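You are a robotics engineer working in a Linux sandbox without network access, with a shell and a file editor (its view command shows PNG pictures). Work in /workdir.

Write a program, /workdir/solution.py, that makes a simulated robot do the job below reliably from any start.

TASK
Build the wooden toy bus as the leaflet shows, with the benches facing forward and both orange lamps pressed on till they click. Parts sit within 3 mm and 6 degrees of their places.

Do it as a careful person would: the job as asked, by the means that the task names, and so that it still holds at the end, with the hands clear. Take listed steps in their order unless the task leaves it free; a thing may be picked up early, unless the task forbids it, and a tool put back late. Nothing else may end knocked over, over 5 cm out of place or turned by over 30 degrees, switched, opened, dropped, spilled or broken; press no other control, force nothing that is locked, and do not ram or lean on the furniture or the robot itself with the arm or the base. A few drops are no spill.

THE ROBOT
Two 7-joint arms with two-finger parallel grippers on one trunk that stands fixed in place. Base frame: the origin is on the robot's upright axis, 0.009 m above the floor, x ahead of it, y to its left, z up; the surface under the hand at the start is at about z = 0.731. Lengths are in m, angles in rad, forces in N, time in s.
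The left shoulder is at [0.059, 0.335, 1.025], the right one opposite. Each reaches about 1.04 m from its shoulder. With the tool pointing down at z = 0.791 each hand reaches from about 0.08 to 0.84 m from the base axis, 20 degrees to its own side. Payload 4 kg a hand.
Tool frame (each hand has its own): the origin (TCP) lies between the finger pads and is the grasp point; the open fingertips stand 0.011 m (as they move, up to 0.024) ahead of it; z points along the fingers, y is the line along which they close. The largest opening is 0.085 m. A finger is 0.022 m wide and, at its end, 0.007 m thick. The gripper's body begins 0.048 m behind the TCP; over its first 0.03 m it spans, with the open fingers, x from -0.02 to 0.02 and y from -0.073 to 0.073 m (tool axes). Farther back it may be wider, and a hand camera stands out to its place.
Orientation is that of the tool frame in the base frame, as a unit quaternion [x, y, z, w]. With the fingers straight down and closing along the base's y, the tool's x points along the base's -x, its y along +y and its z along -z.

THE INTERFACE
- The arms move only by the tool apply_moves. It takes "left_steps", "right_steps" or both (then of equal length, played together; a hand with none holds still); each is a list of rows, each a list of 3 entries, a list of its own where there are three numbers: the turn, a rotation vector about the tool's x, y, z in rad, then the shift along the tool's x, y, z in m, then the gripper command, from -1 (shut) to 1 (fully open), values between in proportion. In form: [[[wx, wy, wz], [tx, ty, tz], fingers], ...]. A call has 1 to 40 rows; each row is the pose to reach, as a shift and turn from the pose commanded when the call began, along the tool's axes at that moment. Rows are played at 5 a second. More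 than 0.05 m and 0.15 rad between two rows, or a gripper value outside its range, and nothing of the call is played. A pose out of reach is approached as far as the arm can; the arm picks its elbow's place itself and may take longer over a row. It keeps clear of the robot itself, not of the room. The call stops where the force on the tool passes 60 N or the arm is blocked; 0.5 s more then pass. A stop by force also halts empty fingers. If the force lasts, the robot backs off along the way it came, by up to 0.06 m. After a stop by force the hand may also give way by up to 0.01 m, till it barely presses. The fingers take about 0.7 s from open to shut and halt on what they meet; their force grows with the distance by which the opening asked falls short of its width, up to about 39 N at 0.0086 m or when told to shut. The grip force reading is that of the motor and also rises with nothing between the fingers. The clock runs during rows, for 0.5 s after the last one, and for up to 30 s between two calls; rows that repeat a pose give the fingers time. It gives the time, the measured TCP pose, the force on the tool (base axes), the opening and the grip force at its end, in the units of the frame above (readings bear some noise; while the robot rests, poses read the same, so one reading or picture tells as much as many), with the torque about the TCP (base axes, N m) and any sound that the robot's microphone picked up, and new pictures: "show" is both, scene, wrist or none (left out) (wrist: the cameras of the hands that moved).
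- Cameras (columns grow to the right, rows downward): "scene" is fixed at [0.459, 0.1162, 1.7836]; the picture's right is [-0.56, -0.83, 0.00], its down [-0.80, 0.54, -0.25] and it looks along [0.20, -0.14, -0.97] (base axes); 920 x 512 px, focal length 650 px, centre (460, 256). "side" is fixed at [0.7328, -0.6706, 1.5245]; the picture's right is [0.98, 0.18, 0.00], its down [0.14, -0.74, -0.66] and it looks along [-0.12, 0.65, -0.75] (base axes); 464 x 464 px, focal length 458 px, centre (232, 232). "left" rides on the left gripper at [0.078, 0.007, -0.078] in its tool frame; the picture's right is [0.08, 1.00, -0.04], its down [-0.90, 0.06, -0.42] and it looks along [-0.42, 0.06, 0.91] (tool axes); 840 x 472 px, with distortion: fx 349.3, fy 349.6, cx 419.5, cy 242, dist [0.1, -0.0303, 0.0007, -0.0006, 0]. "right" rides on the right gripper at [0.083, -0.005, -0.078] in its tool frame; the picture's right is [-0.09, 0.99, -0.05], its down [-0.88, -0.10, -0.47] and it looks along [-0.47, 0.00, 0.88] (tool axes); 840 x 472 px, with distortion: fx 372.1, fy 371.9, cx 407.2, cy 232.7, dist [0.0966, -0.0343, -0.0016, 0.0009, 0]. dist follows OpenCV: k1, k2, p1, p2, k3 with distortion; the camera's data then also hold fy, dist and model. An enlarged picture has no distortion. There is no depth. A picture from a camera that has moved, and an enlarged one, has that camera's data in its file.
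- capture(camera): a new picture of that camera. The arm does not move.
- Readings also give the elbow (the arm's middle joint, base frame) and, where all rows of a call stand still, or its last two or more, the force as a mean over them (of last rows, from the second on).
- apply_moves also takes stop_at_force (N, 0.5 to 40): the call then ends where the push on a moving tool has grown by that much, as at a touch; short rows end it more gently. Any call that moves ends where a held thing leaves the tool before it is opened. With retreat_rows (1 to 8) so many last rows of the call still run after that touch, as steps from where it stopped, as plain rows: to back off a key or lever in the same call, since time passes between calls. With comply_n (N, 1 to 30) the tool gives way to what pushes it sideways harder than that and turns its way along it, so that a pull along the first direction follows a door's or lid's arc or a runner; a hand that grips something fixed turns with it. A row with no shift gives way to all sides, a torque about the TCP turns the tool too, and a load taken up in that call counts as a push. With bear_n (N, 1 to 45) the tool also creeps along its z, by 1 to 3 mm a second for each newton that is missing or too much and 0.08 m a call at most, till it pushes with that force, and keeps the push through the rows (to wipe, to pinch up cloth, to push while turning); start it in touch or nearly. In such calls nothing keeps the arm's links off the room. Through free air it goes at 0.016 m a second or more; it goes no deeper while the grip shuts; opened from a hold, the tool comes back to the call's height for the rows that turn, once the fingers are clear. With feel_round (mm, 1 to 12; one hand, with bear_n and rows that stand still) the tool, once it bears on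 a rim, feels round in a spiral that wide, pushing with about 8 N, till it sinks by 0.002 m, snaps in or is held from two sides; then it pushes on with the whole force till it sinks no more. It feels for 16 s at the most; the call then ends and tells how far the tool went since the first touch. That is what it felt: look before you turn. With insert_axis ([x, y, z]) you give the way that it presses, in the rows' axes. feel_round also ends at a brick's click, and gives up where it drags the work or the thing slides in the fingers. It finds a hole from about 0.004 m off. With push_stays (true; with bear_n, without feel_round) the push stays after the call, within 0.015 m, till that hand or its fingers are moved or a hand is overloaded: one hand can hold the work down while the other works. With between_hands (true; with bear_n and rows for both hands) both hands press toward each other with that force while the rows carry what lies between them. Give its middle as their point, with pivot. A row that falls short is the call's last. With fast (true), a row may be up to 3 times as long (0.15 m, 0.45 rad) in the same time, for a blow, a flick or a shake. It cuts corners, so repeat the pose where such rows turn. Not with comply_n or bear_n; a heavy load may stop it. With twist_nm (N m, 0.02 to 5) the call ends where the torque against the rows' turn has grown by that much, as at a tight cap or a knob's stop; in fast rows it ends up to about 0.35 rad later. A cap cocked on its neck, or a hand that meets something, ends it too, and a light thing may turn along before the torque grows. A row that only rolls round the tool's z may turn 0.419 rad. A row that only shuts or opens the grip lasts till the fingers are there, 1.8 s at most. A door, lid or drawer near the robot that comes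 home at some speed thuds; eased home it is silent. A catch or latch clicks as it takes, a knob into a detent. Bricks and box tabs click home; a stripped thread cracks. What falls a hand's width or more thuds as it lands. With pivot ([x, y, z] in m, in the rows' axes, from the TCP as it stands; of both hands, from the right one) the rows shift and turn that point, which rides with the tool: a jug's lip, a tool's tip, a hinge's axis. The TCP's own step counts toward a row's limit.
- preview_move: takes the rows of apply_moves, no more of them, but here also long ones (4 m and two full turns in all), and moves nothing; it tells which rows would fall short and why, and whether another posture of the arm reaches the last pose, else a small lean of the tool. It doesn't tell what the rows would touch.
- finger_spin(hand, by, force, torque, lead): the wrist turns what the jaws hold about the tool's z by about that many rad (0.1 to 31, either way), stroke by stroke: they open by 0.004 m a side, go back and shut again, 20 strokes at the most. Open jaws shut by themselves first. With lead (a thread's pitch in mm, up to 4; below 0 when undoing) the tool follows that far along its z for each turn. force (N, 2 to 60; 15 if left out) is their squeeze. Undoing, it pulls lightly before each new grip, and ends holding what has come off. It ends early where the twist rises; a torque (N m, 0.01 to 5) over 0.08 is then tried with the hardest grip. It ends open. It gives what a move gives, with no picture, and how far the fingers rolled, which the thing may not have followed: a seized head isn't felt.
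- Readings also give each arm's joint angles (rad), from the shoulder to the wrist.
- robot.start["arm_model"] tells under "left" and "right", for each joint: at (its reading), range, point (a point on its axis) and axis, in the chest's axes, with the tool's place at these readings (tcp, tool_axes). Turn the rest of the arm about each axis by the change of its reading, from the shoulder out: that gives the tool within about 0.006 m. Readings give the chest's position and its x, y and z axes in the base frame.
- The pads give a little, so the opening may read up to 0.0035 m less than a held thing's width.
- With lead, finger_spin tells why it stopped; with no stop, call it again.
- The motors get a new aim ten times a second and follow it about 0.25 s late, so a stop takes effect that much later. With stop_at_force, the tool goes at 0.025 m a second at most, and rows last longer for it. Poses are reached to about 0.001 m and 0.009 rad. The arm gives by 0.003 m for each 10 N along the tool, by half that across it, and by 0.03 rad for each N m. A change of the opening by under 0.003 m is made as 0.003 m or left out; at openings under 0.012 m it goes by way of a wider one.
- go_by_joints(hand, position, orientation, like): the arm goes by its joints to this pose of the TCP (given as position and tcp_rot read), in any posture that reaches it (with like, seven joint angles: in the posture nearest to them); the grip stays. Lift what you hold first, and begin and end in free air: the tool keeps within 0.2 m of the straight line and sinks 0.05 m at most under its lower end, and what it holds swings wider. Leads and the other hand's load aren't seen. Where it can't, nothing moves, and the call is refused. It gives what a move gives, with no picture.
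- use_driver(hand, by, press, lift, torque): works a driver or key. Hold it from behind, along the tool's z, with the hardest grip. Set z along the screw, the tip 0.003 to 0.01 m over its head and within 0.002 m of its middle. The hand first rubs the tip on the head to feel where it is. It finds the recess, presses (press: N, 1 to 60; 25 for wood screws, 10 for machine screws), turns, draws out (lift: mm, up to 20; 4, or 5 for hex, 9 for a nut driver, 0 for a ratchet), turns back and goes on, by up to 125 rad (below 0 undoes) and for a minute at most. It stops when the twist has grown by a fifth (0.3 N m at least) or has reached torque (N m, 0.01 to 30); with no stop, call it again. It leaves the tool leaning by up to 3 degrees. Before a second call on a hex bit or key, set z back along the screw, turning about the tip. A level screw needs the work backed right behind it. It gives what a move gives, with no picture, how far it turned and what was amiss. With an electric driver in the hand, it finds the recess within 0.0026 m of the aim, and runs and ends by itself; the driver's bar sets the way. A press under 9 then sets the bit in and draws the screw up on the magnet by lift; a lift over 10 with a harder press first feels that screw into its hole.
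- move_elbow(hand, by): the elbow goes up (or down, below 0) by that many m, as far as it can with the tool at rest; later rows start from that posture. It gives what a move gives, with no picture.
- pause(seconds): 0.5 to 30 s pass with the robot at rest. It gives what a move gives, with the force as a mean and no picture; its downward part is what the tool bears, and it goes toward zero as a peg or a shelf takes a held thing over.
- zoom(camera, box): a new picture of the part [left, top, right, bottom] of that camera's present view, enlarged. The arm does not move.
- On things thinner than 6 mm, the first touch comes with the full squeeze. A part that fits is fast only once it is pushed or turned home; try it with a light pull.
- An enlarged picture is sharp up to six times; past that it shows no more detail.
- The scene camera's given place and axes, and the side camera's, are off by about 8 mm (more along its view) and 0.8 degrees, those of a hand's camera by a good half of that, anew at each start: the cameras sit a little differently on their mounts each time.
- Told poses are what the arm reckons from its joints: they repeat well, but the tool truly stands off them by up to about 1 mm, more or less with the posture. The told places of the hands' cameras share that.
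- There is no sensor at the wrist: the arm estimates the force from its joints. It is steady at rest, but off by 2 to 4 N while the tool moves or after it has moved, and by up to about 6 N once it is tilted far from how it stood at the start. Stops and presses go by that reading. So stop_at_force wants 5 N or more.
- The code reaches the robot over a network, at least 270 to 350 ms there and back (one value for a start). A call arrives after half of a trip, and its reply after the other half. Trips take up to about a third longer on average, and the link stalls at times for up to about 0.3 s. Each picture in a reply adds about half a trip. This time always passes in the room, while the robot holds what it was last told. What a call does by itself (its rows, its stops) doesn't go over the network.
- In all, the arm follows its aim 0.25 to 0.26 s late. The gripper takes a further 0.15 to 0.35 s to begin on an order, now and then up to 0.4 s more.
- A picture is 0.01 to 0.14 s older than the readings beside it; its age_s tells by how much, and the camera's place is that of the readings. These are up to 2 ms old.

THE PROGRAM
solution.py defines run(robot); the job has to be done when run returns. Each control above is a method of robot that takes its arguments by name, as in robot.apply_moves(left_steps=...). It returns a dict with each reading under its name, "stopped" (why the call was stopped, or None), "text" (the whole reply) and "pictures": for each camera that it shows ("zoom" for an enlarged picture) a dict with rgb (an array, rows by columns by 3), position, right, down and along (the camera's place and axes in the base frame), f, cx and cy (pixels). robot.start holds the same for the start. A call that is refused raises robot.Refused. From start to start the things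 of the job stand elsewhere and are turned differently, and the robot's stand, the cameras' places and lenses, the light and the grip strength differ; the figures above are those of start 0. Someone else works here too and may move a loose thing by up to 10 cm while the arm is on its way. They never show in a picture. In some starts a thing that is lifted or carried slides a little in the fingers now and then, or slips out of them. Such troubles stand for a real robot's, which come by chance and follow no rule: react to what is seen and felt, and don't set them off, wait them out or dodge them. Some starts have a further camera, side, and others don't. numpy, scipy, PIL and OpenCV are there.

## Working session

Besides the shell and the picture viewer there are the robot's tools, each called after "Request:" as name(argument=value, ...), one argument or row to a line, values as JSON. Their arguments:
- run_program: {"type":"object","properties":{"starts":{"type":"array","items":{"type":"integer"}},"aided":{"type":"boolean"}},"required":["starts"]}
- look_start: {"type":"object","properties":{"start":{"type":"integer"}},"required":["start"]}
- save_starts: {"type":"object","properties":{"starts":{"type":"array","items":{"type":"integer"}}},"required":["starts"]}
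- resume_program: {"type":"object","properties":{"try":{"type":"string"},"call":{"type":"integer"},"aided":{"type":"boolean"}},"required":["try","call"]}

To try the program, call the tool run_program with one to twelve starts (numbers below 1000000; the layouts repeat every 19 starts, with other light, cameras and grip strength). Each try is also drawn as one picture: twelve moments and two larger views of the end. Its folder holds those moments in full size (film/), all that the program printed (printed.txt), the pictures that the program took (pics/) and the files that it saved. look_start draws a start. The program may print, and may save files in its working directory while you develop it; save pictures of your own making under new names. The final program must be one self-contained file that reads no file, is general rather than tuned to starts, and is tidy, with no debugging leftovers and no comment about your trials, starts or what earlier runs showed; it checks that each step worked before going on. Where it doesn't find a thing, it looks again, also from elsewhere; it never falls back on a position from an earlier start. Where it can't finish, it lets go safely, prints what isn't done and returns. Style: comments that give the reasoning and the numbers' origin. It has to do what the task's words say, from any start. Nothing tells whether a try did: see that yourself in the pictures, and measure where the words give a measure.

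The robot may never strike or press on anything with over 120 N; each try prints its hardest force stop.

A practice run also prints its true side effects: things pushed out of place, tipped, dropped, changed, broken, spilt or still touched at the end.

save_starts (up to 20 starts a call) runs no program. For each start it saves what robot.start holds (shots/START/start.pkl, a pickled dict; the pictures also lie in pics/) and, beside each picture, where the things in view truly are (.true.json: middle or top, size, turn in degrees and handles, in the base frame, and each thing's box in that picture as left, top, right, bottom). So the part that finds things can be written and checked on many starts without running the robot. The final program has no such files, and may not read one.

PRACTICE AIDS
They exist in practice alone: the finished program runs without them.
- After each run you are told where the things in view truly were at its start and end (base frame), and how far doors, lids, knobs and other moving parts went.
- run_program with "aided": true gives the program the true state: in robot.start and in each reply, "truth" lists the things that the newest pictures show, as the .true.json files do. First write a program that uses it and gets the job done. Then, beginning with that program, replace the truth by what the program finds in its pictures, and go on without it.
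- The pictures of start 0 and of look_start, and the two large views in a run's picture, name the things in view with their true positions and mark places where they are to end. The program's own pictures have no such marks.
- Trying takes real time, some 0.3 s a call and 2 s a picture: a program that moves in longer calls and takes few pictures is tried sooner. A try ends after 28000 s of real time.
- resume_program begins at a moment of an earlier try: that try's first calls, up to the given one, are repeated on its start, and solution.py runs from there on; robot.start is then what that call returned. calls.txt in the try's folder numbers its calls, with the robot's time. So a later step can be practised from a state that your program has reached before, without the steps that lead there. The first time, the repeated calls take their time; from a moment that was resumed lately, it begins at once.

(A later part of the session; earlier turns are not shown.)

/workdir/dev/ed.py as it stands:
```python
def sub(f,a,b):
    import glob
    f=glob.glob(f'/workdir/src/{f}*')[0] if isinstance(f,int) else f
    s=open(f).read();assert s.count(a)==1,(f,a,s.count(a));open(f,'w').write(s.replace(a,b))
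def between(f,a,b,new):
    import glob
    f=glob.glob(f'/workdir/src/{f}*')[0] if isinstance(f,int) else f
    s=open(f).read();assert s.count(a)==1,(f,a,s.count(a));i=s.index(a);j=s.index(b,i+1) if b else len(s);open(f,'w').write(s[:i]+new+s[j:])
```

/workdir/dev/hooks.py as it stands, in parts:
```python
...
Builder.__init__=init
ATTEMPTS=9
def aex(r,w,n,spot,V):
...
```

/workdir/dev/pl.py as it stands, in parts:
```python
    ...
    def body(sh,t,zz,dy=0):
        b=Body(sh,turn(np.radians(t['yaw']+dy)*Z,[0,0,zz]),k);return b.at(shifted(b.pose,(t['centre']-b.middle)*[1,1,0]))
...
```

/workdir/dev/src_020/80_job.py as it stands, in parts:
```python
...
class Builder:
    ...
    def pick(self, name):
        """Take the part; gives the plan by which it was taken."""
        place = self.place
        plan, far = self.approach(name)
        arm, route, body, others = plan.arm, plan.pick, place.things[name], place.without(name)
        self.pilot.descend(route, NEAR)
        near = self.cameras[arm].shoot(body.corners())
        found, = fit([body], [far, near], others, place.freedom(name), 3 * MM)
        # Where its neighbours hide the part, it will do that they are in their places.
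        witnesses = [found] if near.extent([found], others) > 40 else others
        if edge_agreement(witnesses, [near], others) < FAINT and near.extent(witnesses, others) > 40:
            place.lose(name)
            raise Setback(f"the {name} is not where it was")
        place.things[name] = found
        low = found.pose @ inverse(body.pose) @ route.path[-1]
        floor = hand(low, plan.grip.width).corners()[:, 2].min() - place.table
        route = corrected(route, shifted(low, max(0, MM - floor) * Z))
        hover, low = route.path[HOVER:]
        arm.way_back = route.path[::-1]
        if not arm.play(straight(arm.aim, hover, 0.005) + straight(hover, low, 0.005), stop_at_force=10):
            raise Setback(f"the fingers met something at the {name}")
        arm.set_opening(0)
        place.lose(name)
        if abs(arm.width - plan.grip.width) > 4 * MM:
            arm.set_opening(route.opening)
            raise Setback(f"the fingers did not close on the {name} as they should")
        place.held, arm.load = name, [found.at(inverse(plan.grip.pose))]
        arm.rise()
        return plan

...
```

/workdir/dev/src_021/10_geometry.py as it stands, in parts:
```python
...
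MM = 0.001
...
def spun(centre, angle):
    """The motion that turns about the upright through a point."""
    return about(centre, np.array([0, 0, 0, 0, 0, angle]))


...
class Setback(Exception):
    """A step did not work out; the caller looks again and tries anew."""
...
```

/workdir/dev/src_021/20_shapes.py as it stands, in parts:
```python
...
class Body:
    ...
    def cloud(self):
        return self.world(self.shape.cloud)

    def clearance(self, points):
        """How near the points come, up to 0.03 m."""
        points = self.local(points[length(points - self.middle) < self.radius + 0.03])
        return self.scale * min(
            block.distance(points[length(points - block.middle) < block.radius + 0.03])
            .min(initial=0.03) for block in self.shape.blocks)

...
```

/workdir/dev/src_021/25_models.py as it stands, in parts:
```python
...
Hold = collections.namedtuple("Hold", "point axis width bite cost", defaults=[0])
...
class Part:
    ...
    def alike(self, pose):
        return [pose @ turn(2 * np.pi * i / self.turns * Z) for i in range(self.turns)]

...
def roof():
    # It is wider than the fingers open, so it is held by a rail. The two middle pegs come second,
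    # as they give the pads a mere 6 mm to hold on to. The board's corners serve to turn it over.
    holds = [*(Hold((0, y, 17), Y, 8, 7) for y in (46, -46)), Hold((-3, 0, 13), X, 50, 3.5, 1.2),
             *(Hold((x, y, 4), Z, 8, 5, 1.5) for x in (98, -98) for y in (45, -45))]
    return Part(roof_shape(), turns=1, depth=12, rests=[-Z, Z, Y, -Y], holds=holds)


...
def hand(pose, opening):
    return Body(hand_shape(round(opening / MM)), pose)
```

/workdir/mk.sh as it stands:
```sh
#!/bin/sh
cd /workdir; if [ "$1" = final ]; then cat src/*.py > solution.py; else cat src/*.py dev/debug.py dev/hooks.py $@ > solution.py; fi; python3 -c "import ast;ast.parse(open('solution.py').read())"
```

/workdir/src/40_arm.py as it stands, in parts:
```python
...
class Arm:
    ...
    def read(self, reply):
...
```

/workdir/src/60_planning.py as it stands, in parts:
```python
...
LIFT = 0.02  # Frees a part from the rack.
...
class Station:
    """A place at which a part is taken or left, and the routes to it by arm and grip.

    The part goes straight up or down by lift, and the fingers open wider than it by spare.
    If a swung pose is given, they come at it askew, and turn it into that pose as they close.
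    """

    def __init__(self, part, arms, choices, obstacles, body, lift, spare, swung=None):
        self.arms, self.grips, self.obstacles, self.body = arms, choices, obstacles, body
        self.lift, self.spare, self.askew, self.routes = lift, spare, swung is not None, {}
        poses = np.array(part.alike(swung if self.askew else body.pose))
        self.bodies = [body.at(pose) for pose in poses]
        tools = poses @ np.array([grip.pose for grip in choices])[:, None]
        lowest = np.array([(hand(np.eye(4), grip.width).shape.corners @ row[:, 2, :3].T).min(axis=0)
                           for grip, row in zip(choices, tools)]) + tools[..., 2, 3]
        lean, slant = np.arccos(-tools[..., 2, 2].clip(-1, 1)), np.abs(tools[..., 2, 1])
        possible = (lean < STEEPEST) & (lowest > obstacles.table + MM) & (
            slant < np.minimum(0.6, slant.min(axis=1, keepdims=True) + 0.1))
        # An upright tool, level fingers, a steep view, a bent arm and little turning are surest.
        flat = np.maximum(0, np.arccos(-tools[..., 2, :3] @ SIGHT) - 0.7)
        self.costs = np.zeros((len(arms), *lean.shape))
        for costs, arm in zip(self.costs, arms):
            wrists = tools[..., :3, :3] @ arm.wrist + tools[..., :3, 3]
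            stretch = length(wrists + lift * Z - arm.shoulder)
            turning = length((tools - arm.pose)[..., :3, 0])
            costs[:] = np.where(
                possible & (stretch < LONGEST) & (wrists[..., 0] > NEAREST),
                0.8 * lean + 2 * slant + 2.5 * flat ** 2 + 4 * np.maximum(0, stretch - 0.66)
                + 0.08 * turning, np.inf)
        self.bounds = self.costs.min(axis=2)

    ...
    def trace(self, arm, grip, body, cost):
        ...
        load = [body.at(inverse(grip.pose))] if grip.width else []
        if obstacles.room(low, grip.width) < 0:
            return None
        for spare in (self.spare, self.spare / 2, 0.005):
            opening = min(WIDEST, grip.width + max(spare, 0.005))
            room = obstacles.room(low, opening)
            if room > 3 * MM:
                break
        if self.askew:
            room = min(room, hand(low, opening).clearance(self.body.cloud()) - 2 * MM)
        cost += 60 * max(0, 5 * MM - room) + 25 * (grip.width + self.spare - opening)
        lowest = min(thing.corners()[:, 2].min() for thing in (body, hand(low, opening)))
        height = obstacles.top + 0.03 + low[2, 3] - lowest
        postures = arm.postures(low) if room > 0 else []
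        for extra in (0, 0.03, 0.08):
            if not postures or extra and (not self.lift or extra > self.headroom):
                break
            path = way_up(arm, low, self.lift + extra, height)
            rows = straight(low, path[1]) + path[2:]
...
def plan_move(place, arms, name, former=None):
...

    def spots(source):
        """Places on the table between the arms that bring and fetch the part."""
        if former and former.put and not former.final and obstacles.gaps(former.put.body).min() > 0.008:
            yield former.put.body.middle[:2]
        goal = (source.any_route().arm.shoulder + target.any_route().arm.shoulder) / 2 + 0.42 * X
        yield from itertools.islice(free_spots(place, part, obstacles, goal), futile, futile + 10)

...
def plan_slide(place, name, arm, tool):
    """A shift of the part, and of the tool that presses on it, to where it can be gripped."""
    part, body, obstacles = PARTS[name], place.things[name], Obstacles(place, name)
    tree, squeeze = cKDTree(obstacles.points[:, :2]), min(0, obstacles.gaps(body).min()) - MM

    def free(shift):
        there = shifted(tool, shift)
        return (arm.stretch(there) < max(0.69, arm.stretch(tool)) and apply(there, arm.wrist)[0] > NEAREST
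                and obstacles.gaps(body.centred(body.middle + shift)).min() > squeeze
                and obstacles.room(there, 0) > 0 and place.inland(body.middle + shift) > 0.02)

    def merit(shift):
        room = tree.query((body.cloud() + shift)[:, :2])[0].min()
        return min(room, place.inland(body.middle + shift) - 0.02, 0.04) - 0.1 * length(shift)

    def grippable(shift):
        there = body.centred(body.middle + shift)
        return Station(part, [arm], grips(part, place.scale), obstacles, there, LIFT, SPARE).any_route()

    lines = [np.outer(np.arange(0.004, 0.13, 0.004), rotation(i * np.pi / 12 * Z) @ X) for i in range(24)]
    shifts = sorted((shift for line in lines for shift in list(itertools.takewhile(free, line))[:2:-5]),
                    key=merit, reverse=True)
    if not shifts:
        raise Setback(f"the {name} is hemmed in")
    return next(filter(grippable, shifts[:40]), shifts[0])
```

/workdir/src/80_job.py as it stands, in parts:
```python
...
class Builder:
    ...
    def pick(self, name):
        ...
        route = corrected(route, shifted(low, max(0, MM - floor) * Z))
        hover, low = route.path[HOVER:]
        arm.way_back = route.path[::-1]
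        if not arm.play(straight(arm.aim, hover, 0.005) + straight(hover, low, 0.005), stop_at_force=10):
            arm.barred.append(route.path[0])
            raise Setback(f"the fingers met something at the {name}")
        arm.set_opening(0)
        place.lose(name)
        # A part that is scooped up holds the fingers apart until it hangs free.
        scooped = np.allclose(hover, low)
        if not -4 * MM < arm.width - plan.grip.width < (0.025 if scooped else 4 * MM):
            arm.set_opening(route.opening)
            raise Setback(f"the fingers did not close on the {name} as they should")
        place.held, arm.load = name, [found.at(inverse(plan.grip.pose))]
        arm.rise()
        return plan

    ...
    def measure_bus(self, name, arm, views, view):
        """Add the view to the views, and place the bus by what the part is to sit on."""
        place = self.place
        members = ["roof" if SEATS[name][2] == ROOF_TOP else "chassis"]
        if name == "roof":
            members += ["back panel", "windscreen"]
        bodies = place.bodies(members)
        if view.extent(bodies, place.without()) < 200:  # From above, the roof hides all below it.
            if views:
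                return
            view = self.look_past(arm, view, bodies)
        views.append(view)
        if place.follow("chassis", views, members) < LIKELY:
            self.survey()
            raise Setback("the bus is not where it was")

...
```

View /workdir/runs/023_start410/film.png

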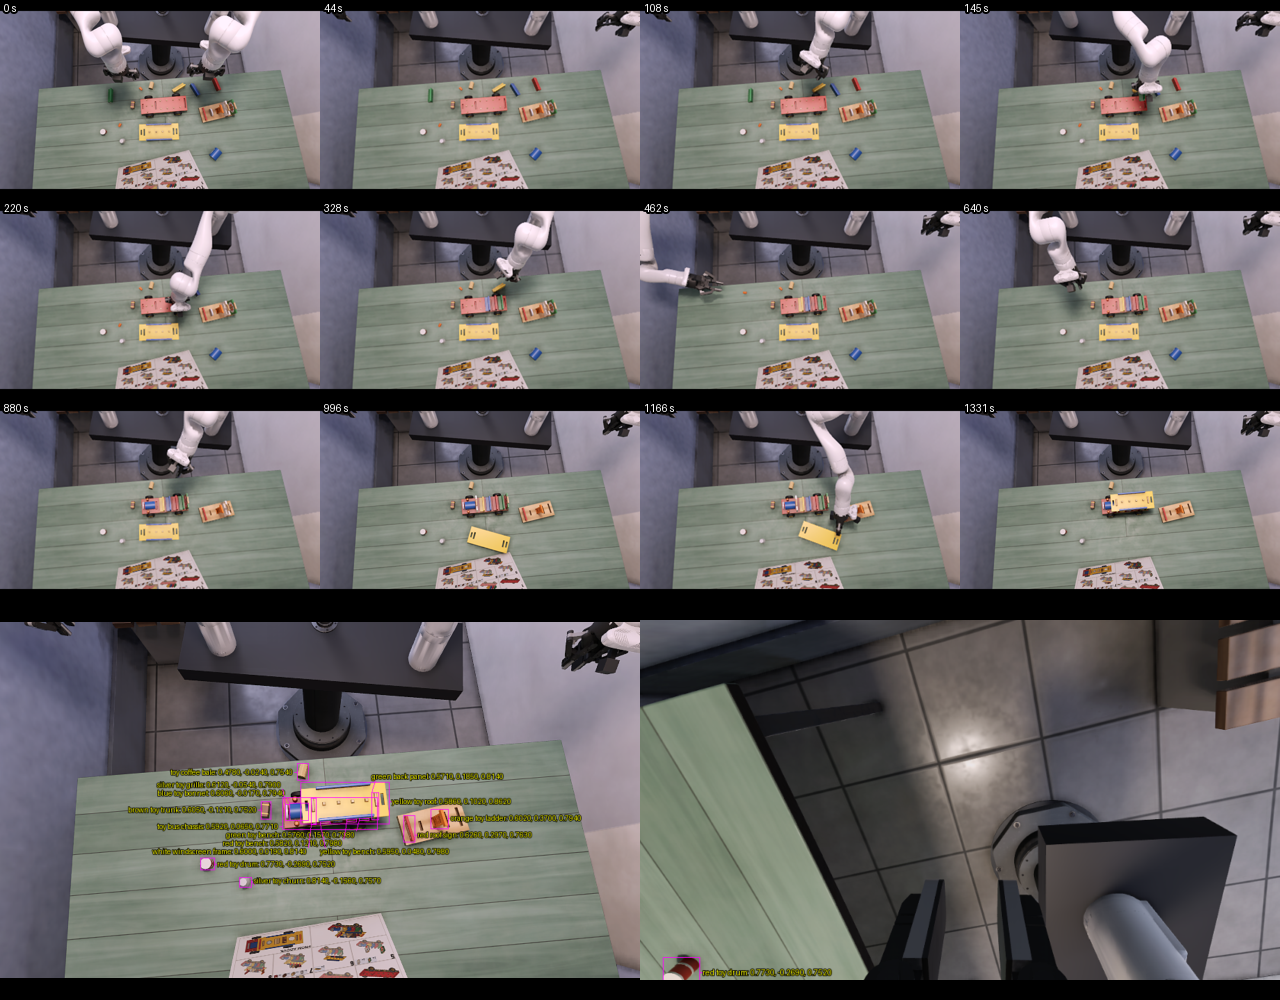

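```bash
cd /workdir && python3 - <<'E'
exec(open('dev/ed.py').read())
sub(60,'''    If a swung pose is given, they come at it askew, and turn it into that pose as they close.
''','')
sub(60,'body, lift, spare, swung=None):','body, lift, spare):')
sub(60,'''        self.lift, self.spare, self.askew, self.routes = lift, spare, swung is not None, {}
        poses = np.array(part.alike(swung if self.askew else body.pose))
''','''        self.lift, self.spare, self.routes = lift, spare, {}
        poses = np.array(part.alike(body.pose))
''')
sub(60,'''        if self.askew:
            room = min(room, hand(low, opening).clearance(self.body.cloud()) - 2 * MM)
''','')
between(60,'        if name == "roof":\n','\n    def spots(source)','')
sub(80,'''        # A part that is scooped up holds the fingers apart until it hangs free.
        scooped = np.allclose(hover, low)
        if not -4 * MM < arm.width - plan.grip.width < (0.025 if scooped else 4 * MM):
''','''        if abs(arm.width - plan.grip.width) > 4 * MM:
''')
sub(25,''' to hold on to. The board's corners serve to turn it over.
''',''' to hold on to.
''')
sub(25,'''Hold((-3, 0, 13), X, 50, 3.5, 1.2),
             *(Hold((x, y, 4), Z, 8, 5, 1.5) for x in (98, -98) for y in (45, -45))]
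''','''Hold((-3, 0, 13), X, 50, 3.5, 1.2)]
''')
sub(60,'''    if not shifts:
        raise Setback(f"the {name} is hemmed in")
    return next(filter(grippable, shifts[:40]), shifts[0])
''','''    # Failing that, a shift may still topple a part that leans, or gain room for the next shift.
    helpful = (shift for shift in shifts if name in place.askew or merit(shift) > merit(0 * X))
    chosen = next(itertools.chain(filter(grippable, shifts), helpful), None)
    if chosen is None:
        raise Setback(f"no grip fits the {name} as it lies")
    return chosen
''')
E
diff -r dev/src_020 src | grep -v '^[0-9-]' | cut -c1-125; ./mk.sh; awk 'length>106{print FILENAME": "FNR": "length}' src/*.py
```

```text
diff -r dev/src_020/25_models.py src/25_models.py
<                  [(oblong(8.8, wide, 8, x), Z) for x, wide in slots])
>                  [(oblong(8.8, wide, 4 + 4 * way, x), way * Z) for x, wide in slots for way in (1, -1)])
<     # It is wider than the fingers open, so it is held across its two middle pegs or by a rail.
<     return Part(roof_shape(), turns=1, depth=12, rests=[-Z],
<                 holds=[Hold((-3, 0, 13), X, 50, 3.5),
<                        *(Hold((0, y, 17), Y, 8, 7, 0.3) for y in (46, -46))])
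>     # It is wider than the fingers open, so it is held by a rail. The two middle pegs come second,
>     # as they give the pads a mere 6 mm to hold on to.
>     holds = [*(Hold((0, y, 17), Y, 8, 7) for y in (46, -46)), Hold((-3, 0, 13), X, 50, 3.5, 1.2)]
>     return Part(roof_shape(), turns=1, depth=12, rests=[-Z, Z, Y, -Y], holds=holds)
<     return Part(shape, turns=ROUND, depth=10, rests=[-Z, X, Z], holds=[Hold((0, 0, 20), Y, 30, 9)])
>     return Part(shape, turns=ROUND, depth=10, rests=[-Z, X, Z], holds=[Hold((0, 0, 19), Y, 30, 12)])
diff -r dev/src_020/30_vision.py src/30_vision.py
< def edge_agreement(bodies, views, others):
<     """The share of the bodies' edges that the pictures show where they should be."""
> def edge_agreement(bodies, views, others, known=0 * Y):
>     """The share of the bodies' edges that the pictures show where they should be.
> 
>     Edges count less where they only tell the place along a direction in which it is known.
>     """
<         points, across, weights = view.edges(body, [*others, *bodies])
>         points, across, kinds = view.edges(body, [*others, *bodies])
<         rows.append((weights, np.minimum(2.5 * strength, 1) * np.exp(-(offsets / tolerance) ** 2)))
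<     weights, found = map(np.concatenate, zip(*rows))
>         rows.append((kinds, kinds * (1 - 0.6 * (across @ known) ** 2),
>                      np.minimum(2.5 * strength, 1) * np.exp(-(offsets / tolerance) ** 2)))
>     kinds, weights, found = map(np.concatenate, zip(*rows))
<     marks = found[weights == MARK]
>     marks = found[kinds == MARK]
> 
>     def rated(found):
>         # Seen edge on, a thin part fits many poses, of which a slide toward the tips is likeliest.
>         across, _, down = (apply(found.pose @ inverse(body.pose), pinch) - pinch) @ axes
>         oddness = (length(twist_between(body.pose, found.pose)[3:]) / 0.1
>                    + abs(across) / 0.012 + max(0, -down) / 0.006)
>         return edge_agreement([found], [view], others, axes[:, 1]) - 0.12 * min(1, oddness)
> 
<     found = fit([body], [view], others, ways * (*[0.5 * MM] * 3, 0.01, 0.02, 0.01), 3 * MM)
<     results = [(edge_agreement(found, [view], others) + 0.1, found[0])]
<     for sag, swivel in itertools.product((0, 0.006, 0.012, -0.006), (0, 0.15, -0.15, 0.35, -0.35)):
>     found, = fit([body], [view], others, ways * (*[0.5 * MM] * 3, 0.01, 0.02, 0.01), 3 * MM)
>     results = [(rated(found) + 0.1, found)]
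>     for swivel, sag in itertools.product((0, 0.15, -0.15, 0.35, -0.35), (0, 0.006, 0.012, -0.006)):
<         found = fit(guess, [view], others, ways * (3 * MM, 0.5 * MM, 3 * MM, 0.01, 0.08, 0.01), 5 * MM)
<         results.append((edge_agreement(found, [view], others), found[0]))
>         found, = fit(guess, [view], others, ways * (3 * MM, 0.5 * MM, 3 * MM, 0.01, 0.08, 0.01), 5 * MM)
>         results.append((rated(found), found))
diff -r dev/src_020/40_arm.py src/40_arm.py
<         self.barred = []  # Poses to which no way was found.
>         self.barred = []  # The tops of routes that have proved blocked for the part at hand.
diff -r dev/src_020/50_workplace.py src/50_workplace.py
<         self.handled = set()
>         self.handled = collections.Counter()
<         self.handled.add(name)
>         self.handled[name] += 1
diff -r dev/src_020/60_planning.py src/60_planning.py
<     With a swivel, they come at it askew by that angle, and turn it as they close.
<     def __init__(self, part, arms, choices, obstacles, body, lift, spare, swivel=0.0):
>     def __init__(self, part, arms, choices, obstacles, body, lift, spare):
<         self.lift, self.spare, self.swivel, self.routes = lift, spare, swivel, {}
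<         poses = np.array(part.alike(spun(body.middle, swivel) @ body.pose))
>         self.lift, self.spare, self.routes = lift, spare, {}
>         poses = np.array(part.alike(body.pose))
<         return next((extra for extra in np.arange(0.003, 0.08, 0.006)
<                      if gaps(body.centred(body.middle + (self.lift + extra) * Z)).min() < squeeze), np.inf)
>         hooked = (extra for extra in np.arange(0.003, 0.08, 0.006)
>                   if gaps(body.centred(body.middle + (self.lift + extra) * Z)).min() < squeeze)
>         return next(hooked, np.inf)
<         if self.swivel:
<             room = min(room, hand(low, opening).clearance(self.body.cloud()) - 2 * MM)
<             if not postures or extra and extra > self.headroom:
>             if not postures or extra and (not self.lift or extra > self.headroom):
>     futile = place.handled[name] // 3  # After three moves in vain, other places and headings are tried.
<         body = place.things[name]
<         yield station(body, max(LIFT, target.lift - length(body.middle - seat.middle)), SPARE)
>         # Seen a hair too low, a part must not lose the grip for which it was laid down.
>         body, lenient = place.things[name], Obstacles(place, name)
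>         lenient.table -= np.clip(place.table - body.corners()[:, 2].min(), 0, MM) + 0.2 * MM
>         lift = max(LIFT, target.lift - length(body.middle - seat.middle))
>         yield Station(part, arms, choices, lenient, body, lift, SPARE)
<             yield from (station(body, LIFT, 0.05, angle) for angle in (0.35, -0.35, 0.7, -0.7))
>             for angle in (0.35, -0.35, 0.7, -0.7):
>                 yield station(body, LIFT, 0.05, spun(body.middle, angle) @ body.pose)
<         yield from itertools.islice(free_spots(place, part, obstacles, goal), 10)
>         yield from itertools.islice(free_spots(place, part, obstacles, goal), futile, futile + 10)
<                 for body in lying for angle in np.arange(8) * np.pi / 4]
>                 for body in lying for angle in np.arange(8) * np.pi / 4 + 0.3 * futile]
<     if not shifts:
<         raise Setback(f"the {name} is hemmed in")
<     return next(filter(grippable, shifts[:40]), shifts[0])
>     # Failing that, a shift may still topple a part that leans, or gain room for the next shift.
>     helpful = (shift for shift in shifts if name in place.askew or merit(shift) > merit(0 * X))
>     chosen = next(itertools.chain(filter(grippable, shifts), helpful), None)
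>     if chosen is None:
>         raise Setback(f"no grip fits the {name} as it lies")
>     return chosen
diff -r dev/src_020/80_job.py src/80_job.py
>             arm.barred.append(route.path[0])
>         for arm in self.arms:
>             arm.barred.clear()
```

```bash
cd /workdir && python3 - <<'E'
exec(open('dev/ed.py').read())
sub(60,'''open wider than it by spare.
''','''open wider than it by spare.
    With a swivel, they come at it askew by that angle, and turn it as they close.
''')
sub(60,'body, lift, spare):','body, lift, spare, swivel=0.0):')
sub(60,'''        self.lift, self.spare, self.routes = lift, spare, {}
        poses = np.array(part.alike(body.pose))
''','''        self.lift, self.spare, self.swivel, self.routes = lift, spare, swivel, {}
        poses = np.array(part.alike(spun(body.middle, swivel) @ body.pose))
''')
sub(60,'''        cost += 60 * max(0, 5 * MM - room)''','''        if self.swivel:
            room = min(room, hand(low, opening).clearance(self.body.cloud()) - 2 * MM)
        cost += 60 * max(0, 5 * MM - room)''')
sub(60,'extra and (not self.lift or extra > self.headroom):','extra and extra > self.headroom:')
sub(60,'''            for angle in (0.35, -0.35, 0.7, -0.7):
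                yield station(body, LIFT, 0.05, spun(body.middle, angle) @ body.pose)
''','''            yield from (station(body, LIFT, 0.05, angle) for angle in (0.35, -0.35, 0.7, -0.7))
''')
E
diff dev/src_020/60_planning.py src/60_planning.py | grep -c '^[<>]'; sed -i 's/^ATTEMPTS=9$//' dev/hooks.py; ./mk.sh final; python3 dev/names.py; ./mk.sh; cp -r src dev/src_024; timeout 400 python3 dev/pl.py 9 12 | cut -c1-400
```

```text
26
unused ['_', '__init__', 'run']
9 29 left lamp: r3.0 w15 30/60 1s | right lamp: r1.4 w15 15/15 RELAY 1s | trunk: l1.0 w45 8/8 1s
12 30 red bench: l4.6 w27 60/60 RELAY 5s | left lamp: r1.1 w22 15/0 RELAY 1s | right lamp: r5.5 w15 30/60 1s | bonnet: l1.6 w44 15/15 1s | windscreen: l1.7 w8 8/8 2s | ladder: l1.0 w8 8/8 2s
```

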